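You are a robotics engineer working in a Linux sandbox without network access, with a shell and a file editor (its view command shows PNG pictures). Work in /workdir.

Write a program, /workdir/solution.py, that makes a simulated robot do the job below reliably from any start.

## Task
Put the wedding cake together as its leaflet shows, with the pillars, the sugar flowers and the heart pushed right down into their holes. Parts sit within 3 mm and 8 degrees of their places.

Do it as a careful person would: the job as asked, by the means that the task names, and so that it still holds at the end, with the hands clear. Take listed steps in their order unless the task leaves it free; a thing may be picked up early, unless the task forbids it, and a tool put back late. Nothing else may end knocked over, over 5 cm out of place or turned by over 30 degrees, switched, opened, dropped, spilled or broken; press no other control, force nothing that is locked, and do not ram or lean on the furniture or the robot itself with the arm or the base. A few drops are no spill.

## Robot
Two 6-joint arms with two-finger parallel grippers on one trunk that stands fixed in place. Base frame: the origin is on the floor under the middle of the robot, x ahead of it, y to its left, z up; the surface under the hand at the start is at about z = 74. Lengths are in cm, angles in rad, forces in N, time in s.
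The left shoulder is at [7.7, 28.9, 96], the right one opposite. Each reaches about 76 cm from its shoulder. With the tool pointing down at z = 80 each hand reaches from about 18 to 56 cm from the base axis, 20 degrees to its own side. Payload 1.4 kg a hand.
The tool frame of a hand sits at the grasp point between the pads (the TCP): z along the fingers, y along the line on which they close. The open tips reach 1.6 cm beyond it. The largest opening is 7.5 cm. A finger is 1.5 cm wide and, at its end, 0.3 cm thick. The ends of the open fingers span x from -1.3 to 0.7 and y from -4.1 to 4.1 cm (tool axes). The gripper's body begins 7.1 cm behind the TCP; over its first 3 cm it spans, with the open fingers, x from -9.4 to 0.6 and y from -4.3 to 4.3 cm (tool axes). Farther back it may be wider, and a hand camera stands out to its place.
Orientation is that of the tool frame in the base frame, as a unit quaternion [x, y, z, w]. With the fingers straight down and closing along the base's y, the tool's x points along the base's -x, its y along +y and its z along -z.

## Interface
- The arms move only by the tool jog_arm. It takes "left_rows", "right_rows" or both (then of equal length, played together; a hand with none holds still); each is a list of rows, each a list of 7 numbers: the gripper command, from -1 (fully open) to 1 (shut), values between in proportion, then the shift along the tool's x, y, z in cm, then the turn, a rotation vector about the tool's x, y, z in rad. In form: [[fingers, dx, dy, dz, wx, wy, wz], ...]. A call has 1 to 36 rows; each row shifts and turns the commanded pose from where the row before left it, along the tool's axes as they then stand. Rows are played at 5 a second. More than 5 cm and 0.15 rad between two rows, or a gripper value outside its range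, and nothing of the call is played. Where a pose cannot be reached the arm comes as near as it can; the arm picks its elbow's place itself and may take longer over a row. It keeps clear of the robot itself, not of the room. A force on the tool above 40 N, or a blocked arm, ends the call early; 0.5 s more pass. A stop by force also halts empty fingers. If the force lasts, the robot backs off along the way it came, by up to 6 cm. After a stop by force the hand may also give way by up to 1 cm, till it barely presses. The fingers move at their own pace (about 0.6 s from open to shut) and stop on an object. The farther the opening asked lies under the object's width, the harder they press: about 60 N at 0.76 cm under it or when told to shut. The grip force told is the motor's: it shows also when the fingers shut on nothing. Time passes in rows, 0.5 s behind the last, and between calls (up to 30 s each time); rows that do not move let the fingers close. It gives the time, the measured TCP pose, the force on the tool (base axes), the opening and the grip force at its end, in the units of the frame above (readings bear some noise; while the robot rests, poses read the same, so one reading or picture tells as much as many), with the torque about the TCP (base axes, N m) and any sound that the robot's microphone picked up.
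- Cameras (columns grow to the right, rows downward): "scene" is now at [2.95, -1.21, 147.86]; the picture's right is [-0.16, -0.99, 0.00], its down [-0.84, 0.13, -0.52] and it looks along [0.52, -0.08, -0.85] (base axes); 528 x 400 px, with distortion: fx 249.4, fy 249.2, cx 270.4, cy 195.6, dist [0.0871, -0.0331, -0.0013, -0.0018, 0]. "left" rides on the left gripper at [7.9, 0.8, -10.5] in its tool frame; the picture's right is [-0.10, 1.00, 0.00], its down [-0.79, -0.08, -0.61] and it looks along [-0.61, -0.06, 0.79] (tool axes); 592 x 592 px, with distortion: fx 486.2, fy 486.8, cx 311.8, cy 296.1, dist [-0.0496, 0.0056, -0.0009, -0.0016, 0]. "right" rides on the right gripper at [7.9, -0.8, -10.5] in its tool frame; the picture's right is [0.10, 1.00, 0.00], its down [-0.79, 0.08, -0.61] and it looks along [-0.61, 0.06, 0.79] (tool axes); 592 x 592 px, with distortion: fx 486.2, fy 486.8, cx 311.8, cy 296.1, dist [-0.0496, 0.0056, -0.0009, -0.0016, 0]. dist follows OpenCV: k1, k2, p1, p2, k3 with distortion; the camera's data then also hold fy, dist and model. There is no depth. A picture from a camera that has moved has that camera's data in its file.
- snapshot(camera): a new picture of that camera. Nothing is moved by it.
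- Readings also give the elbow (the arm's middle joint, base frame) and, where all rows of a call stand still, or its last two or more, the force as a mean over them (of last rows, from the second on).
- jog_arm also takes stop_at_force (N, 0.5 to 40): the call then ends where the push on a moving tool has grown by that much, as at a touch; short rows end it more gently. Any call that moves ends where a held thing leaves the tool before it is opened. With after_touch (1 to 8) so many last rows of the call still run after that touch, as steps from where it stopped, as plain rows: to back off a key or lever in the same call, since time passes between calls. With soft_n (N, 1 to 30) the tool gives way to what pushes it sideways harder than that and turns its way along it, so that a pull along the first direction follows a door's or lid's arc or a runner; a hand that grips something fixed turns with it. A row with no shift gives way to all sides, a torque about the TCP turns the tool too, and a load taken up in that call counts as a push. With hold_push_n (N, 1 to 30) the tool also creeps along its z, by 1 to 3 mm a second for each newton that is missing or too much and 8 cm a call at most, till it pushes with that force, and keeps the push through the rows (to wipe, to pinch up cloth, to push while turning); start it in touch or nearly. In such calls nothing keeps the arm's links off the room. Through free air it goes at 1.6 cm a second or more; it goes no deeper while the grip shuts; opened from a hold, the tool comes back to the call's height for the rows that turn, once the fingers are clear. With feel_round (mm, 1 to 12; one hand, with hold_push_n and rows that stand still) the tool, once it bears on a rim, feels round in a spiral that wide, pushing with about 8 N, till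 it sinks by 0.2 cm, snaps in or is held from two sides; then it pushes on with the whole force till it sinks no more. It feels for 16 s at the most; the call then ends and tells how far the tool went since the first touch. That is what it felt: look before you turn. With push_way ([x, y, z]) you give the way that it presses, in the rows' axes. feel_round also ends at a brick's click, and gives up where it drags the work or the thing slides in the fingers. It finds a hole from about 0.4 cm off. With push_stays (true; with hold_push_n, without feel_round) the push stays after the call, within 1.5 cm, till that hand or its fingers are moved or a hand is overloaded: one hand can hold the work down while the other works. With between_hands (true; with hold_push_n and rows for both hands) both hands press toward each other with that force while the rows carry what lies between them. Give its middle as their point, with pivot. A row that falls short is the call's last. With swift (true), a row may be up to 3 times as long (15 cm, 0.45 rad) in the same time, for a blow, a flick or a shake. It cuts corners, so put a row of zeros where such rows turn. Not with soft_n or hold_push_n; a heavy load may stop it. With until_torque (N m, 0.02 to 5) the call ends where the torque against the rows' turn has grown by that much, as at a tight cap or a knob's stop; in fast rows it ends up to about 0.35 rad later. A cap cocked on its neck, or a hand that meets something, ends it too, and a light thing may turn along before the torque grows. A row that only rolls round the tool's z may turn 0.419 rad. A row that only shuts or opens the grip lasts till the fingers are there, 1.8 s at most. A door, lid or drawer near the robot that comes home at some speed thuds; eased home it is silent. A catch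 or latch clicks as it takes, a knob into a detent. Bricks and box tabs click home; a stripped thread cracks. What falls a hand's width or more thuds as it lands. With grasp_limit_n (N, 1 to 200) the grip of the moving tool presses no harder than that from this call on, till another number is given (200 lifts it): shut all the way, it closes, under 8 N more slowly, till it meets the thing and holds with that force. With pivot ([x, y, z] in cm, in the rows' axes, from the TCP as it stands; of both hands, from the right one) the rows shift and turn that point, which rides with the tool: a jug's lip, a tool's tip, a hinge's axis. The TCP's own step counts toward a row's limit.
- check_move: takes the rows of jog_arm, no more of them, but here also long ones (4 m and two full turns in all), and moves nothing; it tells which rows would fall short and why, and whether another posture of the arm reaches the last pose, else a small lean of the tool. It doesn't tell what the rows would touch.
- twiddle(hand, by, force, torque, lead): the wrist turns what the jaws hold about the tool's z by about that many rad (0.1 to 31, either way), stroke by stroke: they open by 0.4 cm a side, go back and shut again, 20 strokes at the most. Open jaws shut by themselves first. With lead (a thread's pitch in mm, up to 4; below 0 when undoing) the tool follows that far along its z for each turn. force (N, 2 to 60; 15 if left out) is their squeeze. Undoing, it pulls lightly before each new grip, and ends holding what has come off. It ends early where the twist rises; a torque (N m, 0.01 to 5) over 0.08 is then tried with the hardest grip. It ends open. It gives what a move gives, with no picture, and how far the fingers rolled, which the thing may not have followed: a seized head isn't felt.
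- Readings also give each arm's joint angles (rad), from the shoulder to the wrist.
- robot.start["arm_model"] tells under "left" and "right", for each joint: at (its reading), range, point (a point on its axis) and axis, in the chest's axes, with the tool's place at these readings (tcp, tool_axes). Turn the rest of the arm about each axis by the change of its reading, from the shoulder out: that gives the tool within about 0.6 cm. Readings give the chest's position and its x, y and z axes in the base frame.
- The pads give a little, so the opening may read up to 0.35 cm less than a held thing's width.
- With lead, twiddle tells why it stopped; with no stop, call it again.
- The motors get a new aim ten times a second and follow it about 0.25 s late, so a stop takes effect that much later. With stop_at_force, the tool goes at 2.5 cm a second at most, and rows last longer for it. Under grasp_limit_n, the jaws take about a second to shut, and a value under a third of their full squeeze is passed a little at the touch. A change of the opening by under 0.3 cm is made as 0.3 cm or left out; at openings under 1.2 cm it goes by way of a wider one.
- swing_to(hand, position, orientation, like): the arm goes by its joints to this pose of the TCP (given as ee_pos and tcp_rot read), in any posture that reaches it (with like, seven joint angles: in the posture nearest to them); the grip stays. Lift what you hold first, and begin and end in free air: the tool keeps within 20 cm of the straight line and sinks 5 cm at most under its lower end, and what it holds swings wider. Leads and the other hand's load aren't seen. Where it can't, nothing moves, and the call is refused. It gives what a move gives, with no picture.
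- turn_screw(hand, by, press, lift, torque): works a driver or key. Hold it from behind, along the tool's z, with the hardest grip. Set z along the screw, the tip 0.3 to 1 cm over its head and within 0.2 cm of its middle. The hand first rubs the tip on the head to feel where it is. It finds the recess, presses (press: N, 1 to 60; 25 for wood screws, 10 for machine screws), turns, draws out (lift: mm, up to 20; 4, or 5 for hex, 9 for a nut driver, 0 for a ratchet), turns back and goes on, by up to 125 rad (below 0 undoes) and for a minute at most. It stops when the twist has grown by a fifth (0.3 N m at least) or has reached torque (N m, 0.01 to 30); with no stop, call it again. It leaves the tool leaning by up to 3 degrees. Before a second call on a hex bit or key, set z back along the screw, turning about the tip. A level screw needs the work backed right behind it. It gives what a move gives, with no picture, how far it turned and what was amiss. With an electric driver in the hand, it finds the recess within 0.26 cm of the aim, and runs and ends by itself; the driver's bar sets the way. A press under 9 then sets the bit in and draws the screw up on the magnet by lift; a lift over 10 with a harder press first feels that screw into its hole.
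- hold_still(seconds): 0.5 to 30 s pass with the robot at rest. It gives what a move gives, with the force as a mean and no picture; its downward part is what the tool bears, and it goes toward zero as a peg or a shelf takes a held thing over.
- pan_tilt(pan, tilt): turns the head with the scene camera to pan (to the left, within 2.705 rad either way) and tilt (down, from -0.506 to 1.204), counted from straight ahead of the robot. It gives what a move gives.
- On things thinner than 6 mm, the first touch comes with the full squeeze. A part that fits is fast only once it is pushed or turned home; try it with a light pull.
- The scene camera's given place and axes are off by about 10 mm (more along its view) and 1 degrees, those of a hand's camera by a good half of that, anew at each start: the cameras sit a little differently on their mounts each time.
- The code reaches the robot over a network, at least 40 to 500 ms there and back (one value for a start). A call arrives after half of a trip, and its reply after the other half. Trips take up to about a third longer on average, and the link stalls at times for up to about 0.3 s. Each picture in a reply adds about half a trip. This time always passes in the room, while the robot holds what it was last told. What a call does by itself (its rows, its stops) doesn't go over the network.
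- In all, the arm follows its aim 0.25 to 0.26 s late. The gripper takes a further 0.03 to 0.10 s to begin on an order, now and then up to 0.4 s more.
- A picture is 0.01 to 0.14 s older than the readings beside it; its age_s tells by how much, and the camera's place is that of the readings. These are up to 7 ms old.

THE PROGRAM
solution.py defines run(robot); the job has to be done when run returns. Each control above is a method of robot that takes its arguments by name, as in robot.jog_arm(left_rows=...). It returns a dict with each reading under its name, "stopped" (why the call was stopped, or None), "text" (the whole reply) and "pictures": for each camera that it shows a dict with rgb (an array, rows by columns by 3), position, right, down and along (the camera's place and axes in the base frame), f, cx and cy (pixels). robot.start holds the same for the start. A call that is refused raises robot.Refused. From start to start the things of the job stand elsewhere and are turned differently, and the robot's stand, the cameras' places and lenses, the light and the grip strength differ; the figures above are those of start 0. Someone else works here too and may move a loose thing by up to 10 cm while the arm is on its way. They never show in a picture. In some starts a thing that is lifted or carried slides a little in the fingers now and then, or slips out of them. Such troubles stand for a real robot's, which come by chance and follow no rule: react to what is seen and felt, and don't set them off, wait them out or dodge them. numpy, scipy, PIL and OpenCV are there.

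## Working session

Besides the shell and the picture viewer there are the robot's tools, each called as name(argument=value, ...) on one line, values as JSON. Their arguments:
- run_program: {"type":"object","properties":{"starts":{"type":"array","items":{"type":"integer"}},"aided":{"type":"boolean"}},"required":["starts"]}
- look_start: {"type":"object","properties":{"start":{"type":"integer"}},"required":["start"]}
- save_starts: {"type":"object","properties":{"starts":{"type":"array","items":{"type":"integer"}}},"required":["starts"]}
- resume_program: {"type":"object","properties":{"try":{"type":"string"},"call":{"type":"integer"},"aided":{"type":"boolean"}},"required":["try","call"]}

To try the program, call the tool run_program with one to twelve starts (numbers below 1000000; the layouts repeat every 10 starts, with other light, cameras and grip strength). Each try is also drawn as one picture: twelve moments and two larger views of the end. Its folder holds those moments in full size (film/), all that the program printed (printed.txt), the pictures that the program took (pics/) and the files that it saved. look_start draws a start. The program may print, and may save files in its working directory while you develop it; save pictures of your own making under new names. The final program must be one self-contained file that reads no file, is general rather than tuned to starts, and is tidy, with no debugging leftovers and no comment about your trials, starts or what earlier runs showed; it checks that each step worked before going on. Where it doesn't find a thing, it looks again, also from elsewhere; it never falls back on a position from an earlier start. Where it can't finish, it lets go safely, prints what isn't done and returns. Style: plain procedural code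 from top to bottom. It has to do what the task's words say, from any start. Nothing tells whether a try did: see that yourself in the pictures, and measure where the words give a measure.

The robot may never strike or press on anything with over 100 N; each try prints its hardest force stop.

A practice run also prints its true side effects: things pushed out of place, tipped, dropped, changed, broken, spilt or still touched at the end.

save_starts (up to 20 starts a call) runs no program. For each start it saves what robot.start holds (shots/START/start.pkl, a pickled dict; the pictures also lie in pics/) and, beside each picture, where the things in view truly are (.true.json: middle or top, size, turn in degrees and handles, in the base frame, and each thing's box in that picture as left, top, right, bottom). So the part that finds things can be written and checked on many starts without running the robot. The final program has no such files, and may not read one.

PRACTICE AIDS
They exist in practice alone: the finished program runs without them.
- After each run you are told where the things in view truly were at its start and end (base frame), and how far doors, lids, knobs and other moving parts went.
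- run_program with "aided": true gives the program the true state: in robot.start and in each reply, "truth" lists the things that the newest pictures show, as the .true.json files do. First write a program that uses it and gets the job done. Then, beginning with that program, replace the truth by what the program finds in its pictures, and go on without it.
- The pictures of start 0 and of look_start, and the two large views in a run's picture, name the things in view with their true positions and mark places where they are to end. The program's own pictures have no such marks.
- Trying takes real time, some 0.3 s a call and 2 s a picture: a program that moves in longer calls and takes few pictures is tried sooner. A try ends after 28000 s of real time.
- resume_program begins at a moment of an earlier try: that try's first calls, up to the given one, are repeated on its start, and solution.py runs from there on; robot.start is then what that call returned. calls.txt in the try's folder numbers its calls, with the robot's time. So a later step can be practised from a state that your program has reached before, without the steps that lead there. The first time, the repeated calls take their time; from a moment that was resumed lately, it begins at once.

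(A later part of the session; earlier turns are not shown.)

run_program(starts=[50,51,52,53,54,55,56,59], aided=true)

```text
start 50: the program ran to its end; ended at 410 s after 217 calls; force stops 0; side effects: cake mid broken; picture: runs/068_start50/film.png
truly, at the start (base frame, cm): bottom cake tier middle [53.3, -3.4, 78.1], turned -90.0 degrees; middle cake tier middle [59.9, 18.2, 78.7], turned -178.0 degrees; top cake tier middle [45.4, 23.3, 76.6], turned -170.0 degrees; cake pillar middle [42.8, 34.1, 80.7], turned -94.0 degrees; pillar collar middle [38.7, 12.3, 74.8], turned 71.0 degrees; cake pillar middle [48.8, 33.7, 80.7], turned -94.0 degrees; pillar collar middle [37.6, 23.2, 74.8], turned 8.0 degrees; cake pillar middle [54.8, 33.3, 80.7], turned -94.0 degrees; pillar collar middle [32.5, 21.8, 74.8], turned -141.0 degrees; sugar rose middle [46.5, -48.7, 76.1], turned 143.0 degrees; sugar rose middle [57.9, -33.7, 76.1], turned 170.0 degrees; sugar rose middle [38.6, -54.9, 76.2], turned -23.0 degrees; sugar rose middle [35.1, 2.2, 76.2], turned -28.0 degrees; sugar rose middle [55.8, -38.5, 75.0], turned -112.0 degrees; sugar rose middle [47.3, -56.7, 76.2], turned -161.0 degrees; sugar rosebud middle [33.5, -33.8, 76.0], turned 93.0 degrees
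truly, at the end (base frame, cm): bottom cake tier middle [53.3, -3.4, 78.1], turned -90.0 degrees; middle cake tier middle [53.6, -3.0, 91.6], turned 150.0 degrees; top cake tier middle [45.4, 23.3, 76.6], turned -170.0 degrees; pillar collar middle [38.7, 12.3, 74.8], turned 71.0 degrees; pillar collar middle [37.6, 23.2, 74.8], turned 8.0 degrees; cake pillar middle [50.9, -7.4, 81.5], turned -144.0 degrees; pillar collar middle [32.5, 21.8, 74.8], turned -141.0 degrees; sugar rose middle [46.5, -48.7, 76.1], turned 143.0 degrees; sugar rose middle [57.9, -33.7, 76.1], turned 170.0 degrees; sugar rose middle [38.6, -54.9, 76.2], turned -23.0 degrees; sugar rose middle [35.1, 2.2, 76.2], turned -28.0 degrees; sugar rose middle [55.8, -38.5, 75.0], turned -112.0 degrees; sugar rose middle [47.3, -56.7, 76.2], turned -161.0 degrees; sugar rosebud middle [33.5, -33.8, 76.0], turned 93.0 degrees; sugar rosebud middle [31.5, -41.9, 76.1], turned -101.0 degrees; sugar rosebud middle [37.5, -11.6, 76.1], turned 77.0 degrees

start 51: the program ran to its end; ended at 963 s after 541 calls; force stops 0; side effects: none; picture: runs/068_start51/film.png
truly, at the start (base frame, cm): bottom cake tier middle [45.5, 5.0, 78.1], turned -90.0 degrees; middle cake tier middle [47.9, 28.4, 78.7], turned -82.0 degrees; top cake tier middle [41.3, 53.0, 76.6], turned 126.0 degrees; cake pillar middle [39.5, 41.5, 80.7], turned -90.0 degrees; pillar collar middle [26.9, 19.5, 74.8], turned -71.0 degrees; cake pillar middle [45.5, 41.5, 80.7], turned -90.0 degrees; pillar collar middle [28.1, 29.5, 74.8], turned -43.0 degrees; cake pillar middle [51.5, 41.5, 80.7], turned -90.0 degrees; pillar collar middle [50.3, 52.8, 74.8], turned 134.0 degrees; sugar rose middle [28.6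, 6.7, 76.2], turned -82.0 degrees; sugar rose middle [32.1, -9.5, 75.0], turned 161.0 degrees; sugar rose middle [31.2, -41.6, 76.2], turned 49.0 degrees; sugar rose middle [51.6, -28.2, 76.0], turned -44.0 degrees; sugar rose middle [34.6, -37.6, 76.2], turned 50.0 degrees; sugar rose middle [49.6, -25.5, 76.1], turned 111.0 degrees; sugar rosebud middle [27.8, -14.9, 76.1], turned 177.0 degrees
truly, at the end (base frame, cm): bottom cake tier middle [45.6, 5.0, 78.1], turned -90.0 degrees; middle cake tier middle [45.4, 5.6, 91.8], turned 155.0 degrees; top cake tier middle [41.3, 53.0, 76.6], turned 126.0 degrees; pillar collar middle [26.9, 19.5, 74.8], turned -71.0 degrees; pillar collar middle [28.1, 29.5, 74.8], turned -43.0 degrees; pillar collar middle [50.3, 52.8, 74.8], turned 134.0 degrees; sugar rose middle [28.6, 6.7, 76.2], turned -82.0 degrees; sugar rose middle [32.1, -9.5, 75.0], turned 161.0 degrees; sugar rose middle [31.2, -41.6, 76.2], turned 49.0 degrees; sugar rose middle [51.6, -28.2, 76.0], turned -44.0 degrees; sugar rose middle [34.6, -37.6, 76.2], turned 50.0 degrees; sugar rose middle [49.6, -25.5, 76.1], turned 111.0 degrees; sugar rosebud middle [27.8, -14.9, 76.1], turned 177.0 degrees; sugar rosebud middle [27.8, -4.6, 76.0], turned 6.0 degrees; sugar rosebud middle [25.3, -29.0, 76.0], turned -11.0 degrees; large sugar rose middle [51.4, -35.8, 76.6], turned -118.0 degrees

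start 52: the program ran to its end; ended at 399 s after 226 calls; force stops 0; side effects: none; picture: runs/068_start52/film.png
truly, at the start (base frame, cm): bottom cake tier middle [45.5, -5.0, 78.1], turned -90.0 degrees; middle cake tier middle [54.3, 17.5, 78.7], turned -75.0 degrees; top cake tier middle [39.0, 44.4, 76.6], turned -39.0 degrees; cake pillar middle [44.7, 33.6, 80.7], turned -94.0 degrees; pillar collar middle [28.5, 3.5, 74.8], turned -63.0 degrees; cake pillar middle [50.7, 33.1, 80.7], turned -94.0 degrees; pillar collar middle [27.7, -13.3, 74.8], turned -153.0 degrees; cake pillar middle [56.7, 32.7, 80.7], turned -94.0 degrees; pillar collar middle [37.6, 23.7, 74.8], turned -106.0 degrees; sugar rose middle [28.5, -42.4, 76.2], turned -42.0 degrees; sugar rose middle [51.3, -49.3, 76.2], turned 26.0 degrees; sugar rose middle [29.4, -50.6, 76.1], turned -25.0 degrees; sugar rose middle [26.7, -19.2, 76.2], turned -113.0 degrees; sugar rose middle [43.6, -55.1, 75.3], turned -152.0 degrees; sugar rose middle [43.8, -49.7, 76.2], turned 21.0 degrees; sugar rosebud middle [27.0, -37.7, 76.0], turned 91.0 degrees
truly, at the end (base frame, cm): bottom cake tier middle [45.5, -5.0, 78.1], turned -90.0 degrees; middle cake tier middle [45.5, -5.0, 91.5], turned 150.0 degrees; top cake tier middle [39.0, 44.4, 76.6], turned -39.0 degrees; pillar collar middle [28.5, 3.5, 74.8], turned -63.0 degrees; pillar collar middle [27.7, -13.3, 74.8], turned -153.0 degrees; pillar collar middle [37.6, 23.7, 74.8], turned -106.0 degrees; sugar rose middle [28.5, -42.4, 76.2], turned -42.0 degrees; sugar rose middle [51.3, -49.3, 76.2], turned 26.0 degrees; sugar rose middle [29.4, -50.6, 76.1], turned -25.0 degrees; sugar rose middle [26.7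, -19.2, 76.2], turned -113.0 degrees; sugar rose middle [43.6, -55.1, 75.3], turned -152.0 degrees; sugar rose middle [43.8, -49.7, 76.2], turned 21.0 degrees; sugar rosebud middle [27.0, -37.7, 76.0], turned 91.0 degrees; sugar rosebud middle [49.7, -30.9, 76.0], turned -165.0 degrees; sugar rosebud middle [27.1, -30.2, 76.0], turned -90.0 degrees; large sugar rose middle [49.4, -22.4, 76.6], turned 134.0 degrees

start 53: the program ran to its end; ended at 356 s after 180 calls; force stops 0; side effects: none; picture: runs/068_start53/film.png
truly, at the start (base frame, cm): bottom cake tier middle [45.5, -5.0, 78.1], turned -90.0 degrees; middle cake tier middle [50.0, 17.9, 78.7], turned -71.0 degrees; top cake tier middle [31.9, 24.1, 76.6], turned -147.0 degrees; cake pillar middle [37.3, 36.9, 80.7], turned -97.0 degrees; pillar collar middle [62.3, 21.3, 74.8], turned -114.0 degrees; cake pillar middle [43.2, 36.2, 80.7], turned -97.0 degrees; pillar collar middle [32.2, 10.3, 74.8], turned 9.0 degrees; cake pillar middle [49.2, 35.6, 80.7], turned -97.0 degrees; pillar collar middle [29.9, 35.9, 74.8], turned 8.0 degrees; sugar rose middle [49.6, -43.0, 76.2], turned 149.0 degrees; sugar rose middle [50.2, -24.1, 76.2], turned -104.0 degrees; sugar rose middle [28.6, -50.0, 75.0], turned -96.0 degrees; sugar rose middle [27.5, 4.6, 76.2], turned -7.0 degrees; sugar rose middle [32.9, -42.2, 76.1], turned 58.0 degrees; sugar rose middle [43.8, -28.0, 77.0], turned -90.0 degrees; sugar rosebud middle [28.7, -4.0, 76.1], turned -23.0 degrees
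truly, at the end (base frame, cm): bottom cake tier middle [45.5, -5.0, 78.1], turned -90.0 degrees; middle cake tier middle [45.5, -5.0, 91.5], turned -90.0 degrees; top cake tier middle [31.9, 24.1, 76.6], turned -147.0 degrees; cake pillar middle [43.2, -1.0, 81.4], turned -146.0 degrees; pillar collar middle [62.3, 21.3, 74.8], turned -114.0 degrees; pillar collar middle [32.2, 10.3, 74.8], turned 9.0 degrees; cake pillar middle [43.2, -9.0, 81.4], turned -154.0 degrees; pillar collar middle [29.9, 35.9, 74.8], turned 8.0 degrees; sugar rose middle [49.6, -43.0, 76.2], turned 149.0 degrees; sugar rose middle [50.2, -24.1, 76.2], turned -104.0 degrees; sugar rose middle [28.6, -50.0, 75.0], turned -96.0 degrees; sugar rose middle [27.5, 4.6, 76.2], turned -7.0 degrees; sugar rose middle [32.9, -42.2, 76.1], turned 58.0 degrees; sugar rose middle [43.8, -28.0, 77.0], turned -90.0 degrees; sugar rosebud middle [28.7, -4.0, 76.1], turned -23.0 degrees; sugar rosebud middle [41.6, -50.2, 76.0], turned -54.0 degrees

start 54: the program ran to its end; ended at 489 s after 256 calls; force stops 0; side effects: none; picture: runs/068_start54/film.png
truly, at the start (base frame, cm): bottom cake tier middle [57.5, 0.8, 78.1], turned -92.0 degrees; middle cake tier middle [58.5, 23.3, 78.7], turned 86.0 degrees; top cake tier middle [39.7, 8.3, 76.6], turned 87.0 degrees; cake pillar middle [53.8, 39.8, 80.7], turned -81.0 degrees; pillar collar middle [43.5, 27.7, 74.8], turned 80.0 degrees; cake pillar middle [59.7, 40.8, 80.7], turned -81.0 degrees; pillar collar middle [43.4, 17.0, 74.8], turned -31.0 degrees; pillar collar middle [40.6, 46.2, 74.8], turned -97.0 degrees; sugar rose middle [38.5, -9.4, 76.2], turned -4.0 degrees; sugar rose middle [41.3, -44.7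, 76.1], turned 131.0 degrees; sugar rose middle [59.5, -37.9, 76.2], turned 172.0 degrees; sugar rose middle [61.9, -32.2, 76.3], turned 133.0 degrees; sugar rose middle [49.7, -47.4, 76.2], turned 116.0 degrees; sugar rose middle [36.4, -24.4, 75.3], turned 99.0 degrees; sugar rosebud middle [37.7, -30.8, 76.0], turned 24.0 degrees; sugar rosebud middle [37.0, -15.1, 76.0], turned 82.0 degrees
truly, at the end (base frame, cm): bottom cake tier middle [57.5, 0.8, 78.1], turned -92.0 degrees; middle cake tier middle [57.9, 0.6, 91.6], turned 33.0 degrees; top cake tier middle [39.7, 8.3, 76.6], turned 87.0 degrees; pillar collar middle [43.5, 27.7, 74.8], turned 80.0 degrees; pillar collar middle [43.4, 17.0, 74.8], turned -31.0 degrees; pillar collar middle [40.6, 46.2, 74.8], turned -97.0 degrees; sugar rose middle [38.5, -9.4, 76.2], turned -4.0 degrees; sugar rose middle [41.3, -44.7, 76.1], turned 131.0 degrees; sugar rose middle [59.5, -37.9, 76.2], turned 172.0 degrees; sugar rose middle [61.9, -32.2, 76.3], turned 133.0 degrees; sugar rose middle [49.7, -47.4, 76.2], turned 116.0 degrees; sugar rose middle [36.4, -24.4, 75.3], turned 99.0 degrees; sugar rosebud middle [37.7, -30.8, 76.0], turned 24.0 degrees; sugar rosebud middle [37.0, -15.1, 76.0], turned 82.0 degrees; sugar rosebud middle [37.8, -26.4, 75.1], turned 94.0 degrees; large sugar rose middle [37.6, -41.2, 75.8], turned 2.0 degrees

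start 55: the program ran to its end; ended at 389 s after 198 calls; force stops 0; side effects: none; picture: runs/068_start55/film.png
truly, at the start (base frame, cm): bottom cake tier middle [40.5, -5.0, 78.1], turned -90.0 degrees; middle cake tier middle [58.8, 17.4, 78.7], turned -6.0 degrees; top cake tier middle [30.5, 12.9, 76.6], turned 71.0 degrees; cake pillar middle [27.2, 23.9, 80.7], turned -90.0 degrees; pillar collar middle [22.7, 8.2, 74.8], turned -106.0 degrees; cake pillar middle [33.2, 23.9, 80.7], turned -90.0 degrees; pillar collar middle [30.2, 44.8, 74.8], turned 12.0 degrees; cake pillar middle [39.2, 23.8, 80.7], turned -90.0 degrees; pillar collar middle [46.1, 39.4, 74.8], turned -31.0 degrees; sugar rose middle [23.5, -22.2, 76.2], turned 71.0 degrees; sugar rose middle [21.0, -45.2, 76.2], turned 115.0 degrees; sugar rose middle [25.1, -36.7, 77.0], turned 132.0 degrees; sugar rose middle [39.1, -57.3, 75.3], turned 33.0 degrees; sugar rose middle [34.0, -35.1, 77.0], turned 150.0 degrees; sugar rose middle [44.7, -37.7, 76.2], turned -124.0 degrees; sugar rosebud middle [31.9, -13.7, 75.4], turned 132.0 degrees
truly, at the end (base frame, cm): bottom cake tier middle [40.5, -5.0, 78.1], turned -90.0 degrees; middle cake tier middle [40.5, -5.0, 91.5], turned -90.0 degrees; top cake tier middle [30.5, 12.9, 76.6], turned 71.0 degrees; pillar collar middle [22.7, 8.2, 74.8], turned -106.0 degrees; pillar collar middle [30.2, 44.8, 74.8], turned 12.0 degrees; pillar collar middle [46.1, 39.4, 74.8], turned -31.0 degrees; sugar rose middle [23.5, -22.2, 76.2], turned 71.0 degrees; sugar rose middle [21.0, -45.2, 76.2], turned 115.0 degrees; sugar rose middle [25.1, -36.7, 77.0], turned 132.0 degrees; sugar rose middle [39.1, -57.3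, 75.3], turned 33.0 degrees; sugar rose middle [34.0, -35.1, 77.0], turned 150.0 degrees; sugar rose middle [44.7, -37.7, 76.2], turned -124.0 degrees; sugar rosebud middle [31.9, -13.6, 75.4], turned 131.0 degrees; sugar rosebud middle [26.7, -48.7, 76.0], turned -30.0 degrees; sugar rosebud middle [45.2, -32.6, 76.0], turned -129.0 degrees; large sugar rose middle [20.1, -10.5, 75.4], turned -75.0 degrees

start 56: the program ran to its end; ended at 368 s after 208 calls; force stops 0; side effects: none; picture: runs/068_start56/film.png
truly, at the start (base frame, cm): bottom cake tier middle [49.3, 6.1, 78.1], turned -90.0 degrees; middle cake tier middle [63.0, 28.4, 78.7], turned -179.0 degrees; top cake tier middle [49.8, 24.4, 76.6], turned 62.0 degrees; cake pillar middle [36.1, 37.4, 80.7], turned -88.0 degrees; pillar collar middle [31.5, 29.7, 74.8], turned -158.0 degrees; cake pillar middle [42.1, 37.7, 80.7], turned -88.0 degrees; pillar collar middle [37.5, 24.1, 74.8], turned 128.0 degrees; cake pillar middle [48.1, 37.9, 80.7], turned -88.0 degrees; pillar collar middle [30.2, 13.3, 74.8], turned -157.0 degrees; sugar rose middle [32.3, 6.9, 76.2], turned 127.0 degrees; sugar rose middle [48.2, -36.0, 75.3], turned -177.0 degrees; sugar rose middle [27.6, -26.1, 76.2], turned 63.0 degrees; sugar rose middle [45.5, -10.3, 76.2], turned -50.0 degrees; sugar rose middle [28.0, -14.4, 76.2], turned -105.0 degrees; sugar rose middle [49.7, -29.3, 75.0], turned -101.0 degrees; sugar rosebud middle [31.4, -0.1, 76.1], turned 132.0 degrees
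truly, at the end (base frame, cm): bottom cake tier middle [49.3, 6.1, 78.1], turned -90.0 degrees; middle cake tier middle [49.6, 5.4, 91.7], turned -90.0 degrees; top cake tier middle [49.8, 24.4, 76.6], turned 62.0 degrees; cake pillar middle [47.1, 1.9, 81.5], turned -145.0 degrees; pillar collar middle [31.5, 29.7, 74.8], turned -158.0 degrees; pillar collar middle [37.5, 24.1, 74.8], turned 128.0 degrees; cake pillar middle [46.9, 10.2, 81.5], turned -124.0 degrees; pillar collar middle [30.2, 13.3, 74.8], turned -157.0 degrees; sugar rose middle [32.3, 6.9, 76.2], turned 127.0 degrees; sugar rose middle [48.2, -36.0, 75.3], turned -177.0 degrees; sugar rose middle [27.6, -26.1, 76.2], turned 63.0 degrees; sugar rose middle [45.5, -10.3, 76.2], turned -50.0 degrees; sugar rose middle [28.0, -14.4, 76.2], turned -105.0 degrees; sugar rose middle [49.7, -29.3, 75.0], turned -101.0 degrees; sugar rosebud middle [31.4, -0.1, 76.1], turned 132.0 degrees; sugar rosebud middle [41.5, -41.6, 76.0], turned -66.0 degrees

start 59: the program ran to its end; ended at 456 s after 235 calls; force stops 0; side effects: none; picture: runs/068_start59/film.png
truly, at the start (base frame, cm): bottom cake tier middle [45.5, 0.0, 78.1], turned -90.0 degrees; middle cake tier middle [48.5, 21.1, 78.7], turned 86.0 degrees; top cake tier middle [46.5, 46.3, 76.6], turned -103.0 degrees; cake pillar middle [40.9, 37.2, 80.7], turned -96.0 degrees; pillar collar middle [28.3, 43.3, 74.8], turned 23.0 degrees; cake pillar middle [46.8, 36.6, 80.7], turned -96.0 degrees; pillar collar middle [29.3, 17.8, 74.8], turned -54.0 degrees; cake pillar middle [52.8, 36.0, 80.7], turned -96.0 degrees; pillar collar middle [35.6, 16.6, 74.8], turned -68.0 degrees; sugar rose middle [27.6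, -10.5, 76.2], turned -29.0 degrees; sugar rose middle [25.3, -28.1, 76.2], turned -44.0 degrees; sugar rose middle [50.9, -31.7, 75.3], turned 120.0 degrees; sugar rose middle [43.0, -15.3, 76.2], turned -2.0 degrees; sugar rose middle [32.1, -44.8, 76.2], turned 162.0 degrees; sugar rosebud middle [27.7, -1.8, 76.1], turned 39.0 degrees; sugar rosebud middle [31.8, -41.6, 76.0], turned 177.0 degrees
truly, at the end (base frame, cm): bottom cake tier middle [45.5, 0.0, 78.1], turned -90.0 degrees; middle cake tier middle [45.5, -0.1, 91.5], turned 30.0 degrees; top cake tier middle [46.5, 46.3, 76.6], turned -103.0 degrees; pillar collar middle [28.3, 43.3, 74.8], turned 23.0 degrees; pillar collar middle [29.3, 17.8, 74.8], turned -54.0 degrees; pillar collar middle [35.6, 16.6, 74.8], turned -68.0 degrees; sugar rose middle [27.6, -10.5, 76.2], turned -29.0 degrees; sugar rose middle [25.3, -28.1, 76.2], turned -44.0 degrees; sugar rose middle [50.9, -31.7, 75.3], turned 120.0 degrees; sugar rose middle [43.0, -15.3, 76.2], turned -2.0 degrees; sugar rose middle [32.1, -44.8, 76.2], turned 162.0 degrees; sugar rose middle [50.2, -23.6, 76.2], turned 1.0 degrees; sugar rosebud middle [27.7, -1.8, 76.1], turned 39.0 degrees; sugar rosebud middle [31.8, -41.6, 76.0], turned 177.0 degrees; sugar rosebud middle [45.2, -41.0, 75.1], turned 20.0 degrees; large sugar rose middle [40.1, -49.6, 76.6], turned 117.0 degrees
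```

```bash
cd /workdir; dev/sm 068; for s in 50 54 56; do echo == $s; W=190 dev/st 068_start$s 13 'watch|last look|FETCH' 60; done
```

```text
068_start50  13:iig+ 14: | last 14 call 216 t 405.60 cpu 19.01
068_start51  13:ig+B!ggPFiFFF=FAIL | last 13 call 154 t 276.00 cpu 17.09
068_start52  14: | last 14 call 225 t 394.70 cpu 26.57
068_start53  14: | last 14 call 179 t 350.80 cpu 15.89
068_start54  13:ig--+ 14: | last 14 call 255 t 483.80 cpu 28.49
068_start55  1:iig+ 14: | last 14 call 197 t 383.80 cpu 23.14
068_start56  14: | last 14 call 207 t 360.90 cpu 18.97
068_start59  14: | last 14 call 234 t 449.80 cpu 32.35
== 50
=== CHECKPOINT 13 call 145 t 278.10 cpu 14.08
  inspect left (middle tier [59.66 18.66 73.98] [.00 .00 1.00] 0.00 0.78) was [59.29 18.50 77.95] (T [.06 -.28 -.03] tilt 0 yaw -178.00)
  yaw 32.72
  plan 5.92 0 left t 298.60
  not reached
  inspect left (middle tier [59.66 18.67 74.00] [.00 .00 1.00] 0.00 0.86) was [59.66 18.66 77.98] (T [.06 -.30 -.05] tilt 0 yaw -178.00)
  yaw 32.75
  plan 3.74 0 left t 316.20
  at grip [-.06 .07 .13] [1.80 .20 -.90]
  pinch 0.81/29.6
  pinch 0.93/8.3 0.87/6.3 0.87/5.1 0.87/4.9 0.87/4.9
  pinch 0.93/11.0 0.87/6.9 0.84/5.7 0.84/5.9 0.84/6.2
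  lifted gap 0.84 6.10 lean 0.70 pinch [-.07 -.00 1.14] (T [.30 .04 -.11] tilt 1 yaw -178.00)
  over (2.19 -29.93) t 361.20
    turn -0.67 yaw -0.68 (T [.08 -.11 -.15] tilt 9 yaw 149.00)
    swag (0.46 2.26) yaw -0.22 cake 0.07 (T [.08 -.11 -.15] tilt 9 yaw 149.00)
    sight r [.00 -.03 -.01] 0.41 moved [-.02 -.00 -.23] tip [.17 .45 1.55] axis [.10 .13 .99]
    swag (0.68 2.69) yaw 0.39 cake 0.07 (T [.06 -.08 .05] tilt 9 yaw 149.00)
    sight r [.02 -.02 -.04] 0.41 moved [.08 -.03 .00] tip [.26 .44 1.56] axis [.10 .13 .99]
   aim 0 miss [-.17 -.00 .00] twist [-.01 -.01 .00] doubt 0.05 (T [-.01 -.07 .05] tilt 9 yaw 149.00)
    turn -0.68 yaw -0.42 (T [.06 -.03 .15] tilt 9 yaw 150.00)
    swag (0.44 2.62) yaw 0.70 cake 0.07 (T [.06 -.03 .15] tilt 9 yaw 150.00)
    sight r [.02 -.02 -.04] 0.41 moved [.06 -.02 .11] tip [.46 .39 1.60] axis [.09 .13 .99]
   aim 1 miss [.03 -.05 .00] twist [-.01 -.01 -.01] doubt 0.09 (T [.02 -.02 .11] tilt 9 yaw 150.00)
   sunk [-.01 .14 -.68] [-2.60 1.50 -6.90] 0.84 (T [.90 1.10 .55] tilt 9 yaw 150.00)
   preload [-.31 .74 -.97] [-2.50 -.70 -1.90] 0.84 (T [.90 1.50 .45] tilt 10 yaw 149.00)
   caged [-.35 .48 -.79] [-4.60 .90 -2.10] 1.46 (T [.70 1.10 .45] tilt 10 yaw 150.00)
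   (level [.01 .00 1.00]) [-.90 -.84 -.76] [-2.80 1.40 -2.10] 1.46 (T [.30 .40 .15] tilt 0 yaw 150.00)
  TRY 0 [.35 .54 -.59] IN 1.46 t 388.60
  holes (None None None)
  SITS None (T [.30 .40 .15] tilt 0 yaw 150.00)
  holes ([.05 -.00 .08] [.02 -.19 -.20] [.01 -.14 -.21])
  SITS [-.03 .11 .11] (T [.30 .40 .15] tilt 0 yaw 150.00)
RESULT 13 middle tier True
== 54
=== CHECKPOINT 13 call 120 t 249.50 cpu 13.93
  inspect left (middle tier [58.08 23.56 73.97] [.00 .00 1.00] 0.00 0.84) was [57.74 23.48 77.95] (T [.05 -.07 -.02] tilt 0 yaw 86.00)
  yaw 56.20
  plan 6.17 0 left t 275.60
  at grip [-.05 .08 .12] [-.50 .50 -1.00]
  pinch 1.04/6.1 1.01/5.1 1.01/4.4 1.01/4.4 1.01/4.5
  pinch 1.04/5.8 1.01/4.8 1.01/4.6 0.97/7.3 0.94/7.7
  lifted gap 0.94 7.40 lean 0.70 pinch [-.11 .00 1.15] (T [.33 .09 -.07] tilt 0 yaw 88.00)
  over (2.11 -32.36) t 318.60
    turn 0.69 yaw -1.56 (T [.17 -.11 -.13] tilt 9 yaw 31.00)
    sight r [-.08 .13 .05] 0.09 moved [.13 -.19 -.07] tip [.28 .50 1.75] axis [.10 .13 .99]
    swag (2.55 3.29) yaw 0.99 cake -2.36 (T [.15 -.13 -.16] tilt 9 yaw 31.00)
    sight r [.15 -.02 -.02] 0.41 moved [.20 -.04 -.16] tip [.49 .45 1.62] axis [.10 .13 .99]
    swag (-1.08 3.27) yaw -0.09 cake -2.36 (T [-.06 -.07 .06] tilt 9 yaw 31.00)
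    sight r [.03 .16 .02] 0.40 moved [-.01 -.04 .02] tip [.49 .41 1.67] axis [.10 .12 .99]
   aim 0 miss [.11 .08 .00] twist [-.02 -.02 -.04] doubt 0.04 (T [-.08 -.00 .05] tilt 9 yaw 31.00)
    turn -0.23 yaw -2.51 (T [-.04 .02 -.04] tilt 9 yaw 29.00)
    swag (0.84 3.17) yaw -1.44 cake -2.36 (T [-.04 .02 -.04] tilt 9 yaw 29.00)
    sight r [.03 .16 .02] 0.41 moved [-.01 -.07 -.01] tip [.31 .48 1.35] axis [.08 .14 .99]
    swag (0.95 3.93) yaw -0.78 cake -2.36 (T [.05 .05 -.00] tilt 9 yaw 29.00)
    sight r [.20 .12 .25] 0.41 moved [.06 .01 -.08] tip [.33 .48 1.29] axis [.08 .15 .99]
   aim 1 miss [-.02 .13 .00] twist [.01 .01 -.02] doubt 0.04 (T [-.00 .01 .03] tilt 9 yaw 29.00)
    turn -1.15 yaw -2.37 (T [-.06 .04 .01] tilt 9 yaw 29.00)
    swag (0.25 3.84) yaw -0.97 cake -2.36 (T [-.06 .04 .01] tilt 9 yaw 29.00)
    sight r [.20 .12 .25] 0.41 moved [.02 .00 -.07] tip [.41 .33 1.19] axis [.08 .16 .98]
   aim 2 miss [.07 -.02 .00] twist [.01 .01 -.02] doubt 0.08 (T [-.07 .02 .03] tilt 9 yaw 29.00)
    turn -1.28 yaw -3.57 (T [-.05 .12 .04] tilt 9 yaw 28.00)
    swag (0.09 3.93) yaw -2.20 cake -2.36 (T [-.05 .12 .04] tilt 9 yaw 28.00)
    sight r [.20 .12 .25] 0.42 moved [.05 .01 -.07] tip [.24 .45 .94] axis [.10 .13 .99]
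   aim 3 miss [-.10 .09 -.17] twist [-.01 -.01 -.00] doubt 0.16 (T [-.10 .13 .07] tilt 9 yaw 28.00)
    turn -1.20 yaw -3.51 (T [-.11 .04 -.03] tilt 9 yaw 27.00)
    swag (-0.24 3.91) yaw -2.55 cake -2.36 (T [-.11 .04 -.03] tilt 9 yaw 27.00)
    sight r [.20 .12 .25] 0.41 moved [-.04 -.02 -.07] tip [.05 .50 .93] axis [.09 .14 .99]
   aim 4 miss [-.29 .14 -.18] twist [-.01 -.00 .00] doubt 0.17 (T [-.09 .06 -.02] tilt 9 yaw 27.00)
    turn -1.08 yaw -3.57 (T [-.06 .06 .04] tilt 9 yaw 28.00)
    swag (0.26 3.83) yaw -2.23 cake -2.36 (T [-.06 .06 .04] tilt 9 yaw 28.00)
    sight r [.20 .12 .25] 0.41 moved [.03 .01 .01] tip [.40 .39 1.28] axis [.08 .14 .99]
   aim 5 miss [.05 .04 .00] twist [-.00 .01 -.00] doubt 0.18 (T [-.07 .05 .03] tilt 9 yaw 28.00)
   sunk [-.00 .09 -.29] [-2.90 1.90 -5.60] 0.94 (T [.70 1.10 1.15] tilt 9 yaw 28.00)
  TRY 0 [.25 .49 .03] out 0.94 t 370.60
    turn -1.11 yaw -3.63 (T [-.04 .01 .14] tilt 9 yaw 27.00)
    swag (0.11 3.67) yaw -2.41 cake -2.36 (T [-.04 .01 .11] tilt 9 yaw 27.00)
    sight r [.03 -.01 .01] 0.39 moved [.04 -.02 .17] tip [.34 .31 2.24] axis [.09 .13 .99]
    swag (-0.24 2.99) yaw -2.69 cake -2.36 (T [-.06 .08 -.05] tilt 9 yaw 27.00)
    sight r [.06 .19 -.01] 0.41 moved [.00 .05 -.09] tip [.37 .35 2.21] axis [.10 .13 .99]
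   aim 0 miss [-.01 .02 .50] twist [-.01 -.01 .01] doubt 0.04 (T [-.15 .03 .00] tilt 9 yaw 27.00)
    turn -0.87 yaw -3.48 (T [-.19 .04 .07] tilt 9 yaw 27.00)
    swag (-0.58 3.64) yaw -3.19 cake -2.36 (T [-.29 .04 -.23] tilt 9 yaw 28.00)
    sight r [.06 .19 -.01] 0.41 moved [-.04 -.02 -.27] tip [.38 .35 1.55] axis [.12 .12 .99]
   aim 1 miss [.00 .01 .00] twist [-.02 -.02 .01] doubt 0.08 (T [-.33 .05 -.13] tilt 9 yaw 28.00)
   sunk [-.24 .05 -.28] [-1.90 -.60 -6.10] 0.94 (T [.70 1.00 1.15] tilt 10 yaw 31.00)
  TRY 1 [.01 .45 .03] out 0.94 t 392.50
    turn 1.16 yaw -1.19 (T [-.01 .04 .12] tilt 10 yaw 31.00)
    swag (4.09 3.18) yaw 1.74 cake -2.36 (T [-.01 .04 .12] tilt 10 yaw 31.00)
    sight r [.03 .03 .14] 0.41 moved [.07 -.18 .16] tip [.48 .13 2.42] axis [.04 .17 .98]
    swag (1.06 4.10) yaw 1.42 cake -2.36 (T [.12 .09 -.02] tilt 10 yaw 31.00)
    sight r [.00 .01 .00] 0.29 moved [.19 -.02 .03] tip [.69 .19 2.41] axis [.03 .17 .98]
   aim 0 miss [.30 -.01 .70] twist [.03 .05 -.07] doubt 0.05 (T [-.01 -.01 .01] tilt 10 yaw 31.00)
    turn -0.12 yaw 0.95 (T [-.04 -.06 .10] tilt 10 yaw 31.00)
    swag (0.42 4.27) yaw 1.49 cake -2.36 (T [-.04 -.06 .10] tilt 10 yaw 31.00)
== 56
=== CHECKPOINT 13 call 119 t 212.40 cpu 9.36
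  inspect left (middle tier [62.37 28.39 74.02] [.00 .00 1.00] 0.00 0.76) was [62.24 28.59 77.84] (T [.05 -.10 -.07] tilt 0 yaw -179.00)
  yaw 31.03
  plan 6.15 0 left t 233.90
  at grip [-.02 .02 .15] [-3.70 -1.20 -1.50]
  pinch 1.04/5.7 1.04/5.5 1.04/4.7 1.04/5.0 1.04/4.8
  pinch 1.04/5.6 1.04/5.9 1.04/4.9 1.04/4.6 1.04/4.6
  pinch 1.04/6.0 1.04/5.7 1.04/5.0 1.04/5.0 1.04/5.0
  lifted gap 0.97 8.20 lean 0.70 pinch [-.02 .00 1.12] (T [.05 -.60 -.08] tilt 1 yaw -177.00)
  over (2.03 29.90) t 288.80
    turn 1.15 yaw 120.75 (T [.05 -.04 -.11] tilt 2 yaw -88.00)
    swag (0.45 3.85) yaw 121.29 cake -0.10 (T [.04 -.02 -.14] tilt 2 yaw -88.00)
    sight r [-.03 .02 .06] 0.41 moved [.08 -.03 -.19] tip [-.11 -.36 2.02] axis [.02 .02 1.00]
    swag (0.34 3.07) yaw 121.64 cake -0.10 (T [-.12 -.18 .13] tilt 2 yaw -88.00)
    sight r [-.03 .10 -.12] 0.39 moved [.00 -.08 .06] tip [-.08 -.42 2.06] axis [.02 .02 1.00]
   aim 0 miss [-.43 .05 .33] twist [.16 .06 -.03] doubt 0.03 (T [-.13 -.07 .10] tilt 2 yaw -88.00)
    turn -0.38 yaw 119.64 (T [-.04 -.01 -.05] tilt 8 yaw -89.00)
    swag (0.14 3.20) yaw 120.16 cake -0.10 (T [-.04 -.01 -.05] tilt 8 yaw -89.00)
    sight r [-.03 .10 -.12] 0.40 moved [-.02 .00 -.14] tip [.22 .14 2.26] axis [.07 -.12 .99]
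    swag (-0.24 3.19) yaw 119.85 cake -0.10 (T [-.13 .04 .05] tilt 8 yaw -89.00)
    sight r [.12 -.04 .19] 0.40 moved [-.08 .05 -.04] tip [.21 .13 2.24] axis [.07 -.10 .99]
   aim 1 miss [-.14 .60 .52] twist [.04 .02 -.00] doubt 0.04 (T [-.03 -.04 .04] tilt 8 yaw -89.00)
    turn -0.40 yaw 119.39 (T [-.02 -.02 -.05] tilt 9 yaw -90.00)
    swag (0.36 3.38) yaw 120.15 cake -0.10 (T [-.02 -.02 -.05] tilt 9 yaw -90.00)
    sight r [.12 -.04 .19] 0.39 moved [-.07 .02 -.19] tip [.03 -.25 .10] axis [.10 -.11 .99]
   aim 2 miss [-.29 .20 -1.03] twist [.04 -.01 -.00] doubt 0.10 (T [.01 -.05 .00] tilt 9 yaw -90.00)
    turn -0.55 yaw 119.55 (T [-.08 -.21 -.03] tilt 7 yaw -90.00)
    swag (-0.31 3.30) yaw 119.79 cake -0.10 (T [-.08 -.21 -.03] tilt 7 yaw -90.00)
    sight r [.12 -.04 .19] 0.40 moved [.03 -.03 -.13] tip [.38 -.42 .97] axis [.07 -.09 .99]
   aim 3 miss [.08 .02 -.15] twist [.06 .02 -.00] doubt 0.12 (T [-.11 -.17 .01] tilt 7 yaw -90.00)
    turn -0.35 yaw 119.60 (T [-.11 -.15 -.01] tilt 7 yaw -90.00)
    swag (-0.12 3.17) yaw 119.84 cake -0.10 (T [-.11 -.15 -.01] tilt 7 yaw -90.00)
    sight r [.12 -.04 .19] 0.39 moved [-.02 -.00 -.14] tip [.46 -.44 .44] axis [.07 -.08 .99]
   aim 4 miss [.15 .00 -.68] twist [.06 .01 -.00] doubt 0.20 (T [-.11 -.17 .04] tilt 7 yaw -90.00)
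    turn -0.27 yaw 119.57 (T [-.09 -.10 .16] tilt 6 yaw -89.00)
    swag (-0.11 3.39) yaw 119.73 cake -0.10 (T [-.09 -.10 .16] tilt 6 yaw -89.00)
    sight r [.12 -.04 .19] 0.40 moved [.04 -.02 .09] tip [.42 -.55 1.54] axis [.06 -.08 1.00]
   aim 5 miss [.08 -.09 .00] twist [.07 .02 .00] doubt 0.21 (T [-.10 -.08 .13] tilt 6 yaw -89.00)
   sunk [.08 -.16 -.98] [3.40 -3.90 -.60] 0.97 (T [.70 -1.00 .45] tilt 8 yaw -90.00)
   preload [.08 -.16 -.98] [3.40 -3.90 -.60] 0.97 (T [.70 -1.00 .45] tilt 8 yaw -90.00)
   caged [.08 -.16 -.98] [3.40 -3.90 -.60] 0.97 (T [.70 -1.00 .45] tilt 8 yaw -90.00)
   (level [.01 -.01 1.00]) [-.52 .59 -1.19] [1.50 -1.30 -.60] 1.48 (T [.30 -.60 .15] tilt 2 yaw -89.00)
  TRY 0 [.25 -.43 -.93] IN 1.48 t 340.90
  holes (None None None)
  SITS None (T [.30 -.70 .25] tilt 2 yaw -90.00)
  back off left -9.00 [3.83 4.21 4.69 5.29 5.98 6.73]
  holes ([-.55 .64 -.08] [-.39 .93 .03] [-.53 .63 .03])
  SITS [.49 -.73 .01] (T [.30 -.70 .25] tilt 2 yaw -90.00)
RESULT 13 middle tier True
```

```bash
cd /workdir; W=150 dev/st 068_start50 13 'xx' 9 | tail -6; W=170 dev/st 068_start54 13 'watch|last look|FETCH|sight|turn' 80 | tail -22;  W=170 dev/st 068_start51 13 'watch|last look|FETCH|sight|turn|swag' 45
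```

```text
  yaw 32.72
  plan 5.92 0 left t 298.60
  last look FAILS [-.13 -.15 .29] 0.21 0.56
  not reached
  inspect left (middle tier [59.66 18.67 74.00] [.00 .00 1.00] 0.00 0.86) was [59.66 18.66 77.98] (T [.06 -.30 -.05] tilt 0 yaw -178.00)
  yaw 32.75
    swag (1.06 4.10) yaw 1.42 cake -2.36 (T [.12 .09 -.02] tilt 10 yaw 31.00)
   aim 0 miss [.30 -.01 .70] twist [.03 .05 -.07] doubt 0.05 (T [-.01 -.01 .01] tilt 10 yaw 31.00)
    swag (0.42 4.27) yaw 1.49 cake -2.36 (T [-.04 -.06 .10] tilt 10 yaw 31.00)
    swag (-0.04 3.09) yaw 1.30 cake -2.36 (T [-.03 -.07 .03] tilt 10 yaw 31.00)
   aim 1 miss [.32 -.09 .81] twist [.03 .05 -.07] doubt 0.04 (T [-.06 .07 .00] tilt 10 yaw 31.00)
    swag (-0.05 3.94) yaw -2.31 cake -2.36 (T [-.35 .07 -.49] tilt 10 yaw 28.00)
   aim 2 miss [-.42 .05 -.68] twist [-.02 -.03 .00] doubt 0.17 (T [-.22 .04 .19] tilt 10 yaw 28.00)
   aim 3 miss [.54 -.25 1.51] twist [.01 .03 -.00] doubt 0.17 (T [-.28 .14 .28] tilt 9 yaw 27.00)
   aim 4 miss [-.17 .09 .00] twist [-.01 -.00 -.00] doubt 0.17 (T [-.13 .08 .22] tilt 9 yaw 29.00)
   aim 5 miss [.05 .00 -.52] twist [-.01 -.00 -.00] doubt 0.18 (T [-.05 .07 .22] tilt 9 yaw 29.00)
   aim 6 miss [-.15 .04 -.04] twist [-.00 .00 .00] doubt 0.18 (T [-.11 -.01 .24] tilt 10 yaw 28.00)
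   aim 7 miss [-.12 .11 -.12] twist [-.01 .00 -.00] doubt 0.19 (T [-.13 .04 .22] tilt 9 yaw 29.00)
   sunk [-.31 .12 -.53] [6.10 -1.80 -2.40] 0.94 (T [.30 1.00 1.05] tilt 9 yaw 28.00)
   preload [-.32 .80 -.86] [2.00 -2.00 -2.00] 0.94 (T [.40 1.40 .65] tilt 10 yaw 29.00)
   caged [-.01 .67 -.18] [-3.10 .50 -2.30] 1.44 (T [.50 .40 .25] tilt 2 yaw 29.00)
   (level [.01 .05 1.00]) [.07 .62 -.13] [5.40 .80 3.70] 1.40 (T [.60 .40 .25] tilt 2 yaw 29.00)
  TRY 2 [.82 1.38 .12] IN 1.40 t 465.70
  holes (None [-.69 .33 -.22] [-.44 .23 .18])
  SITS None (T [.40 -.20 .15] tilt 1 yaw 33.00)
  holes ([.00 .10 -.02] [-.13 -.00 -.30] [.06 .66 -.29])
  SITS [.02 -.25 .20] (T [.40 -.20 .15] tilt 1 yaw 33.00)
RESULT 13 middle tier True
=== CHECKPOINT 13 call 154 t 276.00 cpu 17.09
  inspect left (middle tier [48.98 28.18 73.98] [.00 .00 1.00] 0.00 0.87) was [48.71 28.28 77.95] (T [-.09 -.27 -.03] tilt 0 yaw -82.00)
  yaw 7.79
  plan 6.46 0 left t 296.90
  at grip [.02 -.04 .14] [.50 -.60 -.20]
  pinch 1.06/5.3 hangs
  pinch 1.01/5.5 1.00/4.1 0.98/4.1 0.98/3.8 0.98/4.4
  pinch 1.01/6.7 0.98/5.1 0.98/4.7 0.98/4.5 0.98/5.0
  lifted gap 0.98 4.70 lean 0.52 pinch [-.11 .00 1.19] (T [-.13 -.20 .20] tilt 1 yaw -80.00)
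  over (2.01 -90.58) t 348.80
   aim 0 miss [-.05 .13 .21] twist [-.00 -.01 -.06] doubt 0.04 (T [.03 .00 .18] tilt 9 yaw 153.00)
   aim 1 miss [-.04 .02 .00] twist [.00 .00 .00] doubt 0.15 (T [.06 .06 .18] tilt 10 yaw 149.00)
   sunk [-.17 .13 -.84] [.80 -.60 -4.30] 0.98 (T [-1.20 .00 .55] tilt 7 yaw 151.00)
   preload [-.37 .13 -1.11] [6.70 -1.40 2.00] 0.98 (T [-1.30 .00 .35] tilt 7 yaw 151.00)
   caged [.30 .04 -.96] [5.10 -1.40 .90] 1.49 (T [-.80 .00 .25] tilt 4 yaw 151.00)
   (level [.01 -.01 1.00]) [.64 .10 -.93] [-3.10 2.10 -.60] 1.48 (T [-.60 .10 .25] tilt 3 yaw 151.00)
  TRY 0 [-.69 -.01 -.66] IN 1.48 t 397.40
  holes (None [-.10 -.26 -.61] None)
  SITS None (T [-.10 .60 .35] tilt 3 yaw 156.00)
  holes ([.12 -.88 .03] [-.29 -.71 -.42] [-.00 -.11 .01])
  SITS None (T [-.10 .60 .35] tilt 3 yaw 156.00)
  holes ([-.13 -.20 -.67] [.08 -.39 -.59] [.31 -.11 -.04])
  SITS None (T [-.10 .60 .35] tilt 3 yaw 156.00)
  holes ([-.26 -.79 .31] [-.74 -.69 -.20] [-.07 -.17 .15])
  SITS None (T [-.10 .60 .35] tilt 3 yaw 156.00)
  holes ([.34 -1.03 -.02] [-.17 -.83 -.48] [.06 -.26 .01])
  SITS None (T [-.10 .60 .35] tilt 3 yaw 156.00)
  holes ([.68 -.66 -.24] [.01 -.52 -.63] [.21 -.18 -.08])
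  SITS None (T [-.10 .60 .35] tilt 3 yaw 156.00)
  holes ([-.09 -.72 .09] [-.44 -.62 -.37] [-.00 .00 -.01])
  SITS None (T [-.10 .60 .35] tilt 3 yaw 156.00)
  TAKE BACK
  at grip [.05 .01 .12] [-.10 -.70 .60]
  pinch 1.18/19.6 hangs
  pinch 1.20/12.2 hangs
  pinch 1.19/19.1 hangs
  pinch 1.21/6.9 hangs
  pinch 1.20/20.4 hangs
  pinch 1.20/20.0 hangs
  pinch 1.20/19.9 hangs
  pinch 1.21/6.0 1.22/5.4 1.21/5.8 1.21/5.9 1.21/5.9
!! jog_arm 506.90 stopped in row 8 (left hand): the held thing left the tool; the commanded pose is now the  ['stopped in row 8 (left hand): the held thing left the tool;
  lifted gap 0.00 0.10 lean 0.51 pinch [-.06 -.00 1.34] (T [-.73 .80 -5.80] tilt 3 yaw 155.00)
  back off left -9.00 [5.76 6.02 6.25 6.54 6.90 7.31]
  at grip [.05 .03 .14] [.90 -.80 .30]
```

```bash
cd /workdir; sed -n 1,158p dev/c1_kin.py | grep -v '^$' | head -150
```

```text
from itertools import combinations
from types import SimpleNamespace as Record
import cv2
import numpy as np
from scipy.optimize import least_squares
from scipy.spatial.transform import Rotation
# Lengths are in cm, angles in rad, forces in N.
HANDS = ("left", "right")
AHEAD, UP = np.array([1.0, 0.0, 0.0]), np.array([0.0, 0.0, 1.0])
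TABLE_Z = 74.0
HEADINGS = np.radians(np.arange(0, 360, 10.0))
# The arm: shoulder offset, upper arm, forearm, wrist link, and the TCP as seen from the wrist.
SHOULDER, UPPER_ARM, FOREARM, WRIST = 2.0, 26.4, 25.225, 7.4
TOOL = np.array([4.4, 0.0, 16.63])
ELBOW_BEND = 0.2402
JOINT_LOW = np.array([-2.4, -1.535, 0.0, -1.296, -1.536, -2.059])
JOINT_HIGH = np.array([2.4, 2.059, 2.814, 1.776, 1.536, 2.059])
STIFFNESS = np.array([80.0, 80.0, 80.0, 10.0, 10.0, 10.0])
FRICTION = np.array([0.006, 0.021, 0.012, 0.014, 0.013, 0.012])  # how far a joint trails its command
DROOP = np.array([0, 0, 0.005, 0, 0, 0])  # and how far it hangs below it
FINGERTIP = np.array([0.48, 3.97, 1.6])
# The errors that calibration finds for each arm: name, count and expected size.
ERRORS = (("cam_shift", [0.7] * 3), ("cam_turn", [0.01] * 3), ("zero", [0.006, 0.008, 0.007, 0.045, 0.03, 0.045]),
          ("sag", [1e-6, 0.003, 0.004, 0.006, 0.006, 1e-6]), ("play", [0.001] * 6),
          ("base_shift", [0.25] * 3), ("base_turn", [0.004] * 2))
ERROR_SIZE = np.concatenate([size for _, size in ERRORS])
USUAL_PLAY = np.array([0.0024, 0.0014, 0.0006, 0.0009, 0.001, 0.002])
def unit(v):
    v = np.asarray(v, float)
    return v / np.maximum(np.linalg.norm(v, axis=-1, keepdims=True), 1e-9)
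def norm(v):
    return np.linalg.norm(v, axis=-1)
def turn(axis, angle):
    """Rotation matrices about the x (0), y (1) or z (2) axis."""
    angle = np.asarray(angle, float)
    i, j = (axis + 1) % 3, (axis + 2) % 3
    m = np.zeros(angle.shape + (3, 3))
    m[..., axis, axis] = 1
    m[..., i, i] = m[..., j, j] = np.cos(angle)
    m[..., j, i] = np.sin(angle)
    m[..., i, j] = -m[..., j, i]
    return m
def rotation(vector):
    return Rotation.from_rotvec(vector).as_matrix()
def rotvec(matrix):
    return Rotation.from_matrix(matrix).as_rotvec()
def apply(matrices, vectors):
    return (matrices @ np.asarray(vectors, float)[..., None])[..., 0]
def leaning(heading, lean, roll=0.0):
    """The tool pointing down, tipped by `lean` toward the compass direction `heading`."""
    return turn(2, heading) @ turn(1, np.pi - np.asarray(lean)) @ turn(2, roll)
def chain(arm, q):
    """Nominal tool pose, joint points and joint axes for joint angles q (..., 6)."""
    r1 = turn(2, q[..., 0])
    r2 = r1 @ turn(1, q[..., 1])
    r3 = r2 @ turn(1, q[..., 2])
    r4 = r3 @ turn(1, q[..., 3])
    rot = r4 @ turn(0, q[..., 4]) @ turn(2, q[..., 5])
    shoulder = arm.base + SHOULDER * r1[..., 0]
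    elbow = shoulder + UPPER_ARM * r2[..., 2]
    knuckle = elbow + FOREARM * r3[..., 2]
    wrist = knuckle + WRIST * r4[..., 2]
    points = np.stack([arm.base + 0 * wrist, shoulder, elbow, knuckle, wrist, wrist], -2)
    axes = np.stack([r1[..., 2], r1[..., 1], r1[..., 1], r1[..., 1], r4[..., 0], rot[..., 2]], -2)
    return wrist + rot @ TOOL, rot, points, axes
def nominal_joints(arm, pos, rot, slack=0.003):
    """Joint angles for nominal tool poses; NaN where the arm is too short."""
    w = pos - rot @ TOOL - arm.base
    q0 = np.arctan2(w[..., 1], w[..., 0])
    m = turn(2, -q0) @ rot
    pitch = (np.arctan2(m[..., 0, 2], m[..., 2, 2]) + 1) % (2 * np.pi) - 1
    r = np.hypot(w[..., 0], w[..., 1]) - SHOULDER - WRIST * np.sin(pitch)
    z = w[..., 2] - WRIST * np.cos(pitch)
    c = (r * r + z * z - UPPER_ARM ** 2 - FOREARM ** 2) / (2 * UPPER_ARM * FOREARM)
    q2 = np.where(np.abs(c) <= 1 + slack, np.arccos(np.clip(c, -1, 1)), np.nan)
    q1 = np.arctan2(r, z) - np.arctan2(FOREARM * np.sin(q2), UPPER_ARM + FOREARM * np.cos(q2))
    return np.stack([q0, q1, q2, pitch - q1 - q2, np.arcsin(np.clip(-m[..., 1, 2], -1, 1)),
                     np.arctan2(m[..., 1, 0], m[..., 1, 1])], -1)
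def joint_room(q):
    """How far the nearest joint is from its limit; negative out of reach."""
    return np.nan_to_num(np.minimum(q - JOINT_LOW, JOINT_HIGH - q).min(-1), nan=-9.0)
def weight_torque(points, axes, middle, weight):
    """The torque (N m) on each joint from a weight that hangs at `middle`."""
    lever = middle[..., None, :] - points
    return 0.01 * weight * (lever[..., 0] * axes[..., 1] - lever[..., 1] * axes[..., 0])
def gravity_torque(arm, q):
    pos, rot, points, axes = chain(arm, q)
    middles = [(points[..., i, :] + points[..., i + 1, :]) / 2 for i in (1, 2, 3)]
    middles += [points[..., 4, :] + reach * rot[..., 2] for reach in (1.0, 6.5)] + [pos]
    return sum((np.arange(6) <= link + 1) * weight_torque(points, axes, middle, weight)
               for link, (weight, middle) in enumerate(zip((12.8, 8.8, 4.4, 3.4, 7.8, arm.weight), middles)))
def set_errors(arm, values):
    arm.errors = values
    parts = np.split(values, np.cumsum([len(size) for _, size in ERRORS])[:-1])
    for (name, _), part in zip(ERRORS, parts):
        setattr(arm, name, part)
    arm.base_rot = rotation([*arm.base_turn, 0])
    arm.cam_pos = arm.mount_pos + arm.cam_shift
    arm.cam_rot = arm.mount_rot @ rotation(arm.cam_turn)
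def true_pose(arm, q, heading=0.0, torque=None):
    """Where the tool really is at motor readings q, after the joints last moved by `heading`."""
    torque = gravity_torque(arm, q) if torque is None else torque
    pos, rot = chain(arm, q + arm.zero + arm.sag * torque - (USUAL_PLAY + arm.play) * heading)[:2]
    return arm.base + arm.base_shift + (pos - arm.base) @ arm.base_rot.T, arm.base_rot @ rot
def joints_for(arm, pos, rot):
    """The motor readings at which the tool really has this pose."""
    pos = arm.base + (pos - arm.base - arm.base_shift) @ arm.base_rot
    q = nominal_joints(arm, pos, arm.base_rot.T @ rot) - arm.zero
    return q - arm.sag * gravity_torque(arm, q)
def make_arm(start, hand):
    side = 1 if hand == "left" else -1
    along = unit([-0.609, -0.0597 * side, 0.791])
    right = unit(np.cross(np.cross(along, [-0.0977 * side, 0.9952, 0]), along))
    first, second = start["arm_model"][hand]["point"][:2]
    arm = Record(name=hand, side=side, base=np.array([*first[:2], second[2]]) + start["chest position"],
                 mount_pos=np.array([7.92, 0.79 * side, -10.47]),
                 mount_rot=np.column_stack([right, np.cross(along, right), along]),
                 q=None, heading=np.zeros(6), grip=-1.0, sights=[], failed=[], tips=None, load=None, weight=0.0,
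                 stiction=FRICTION, trail=FRICTION, droop=DROOP, give=np.array([1, 1.1, 1, 1.2, 1.2, 1]))
    set_errors(arm, np.zeros(len(ERROR_SIZE)))
    return arm
```

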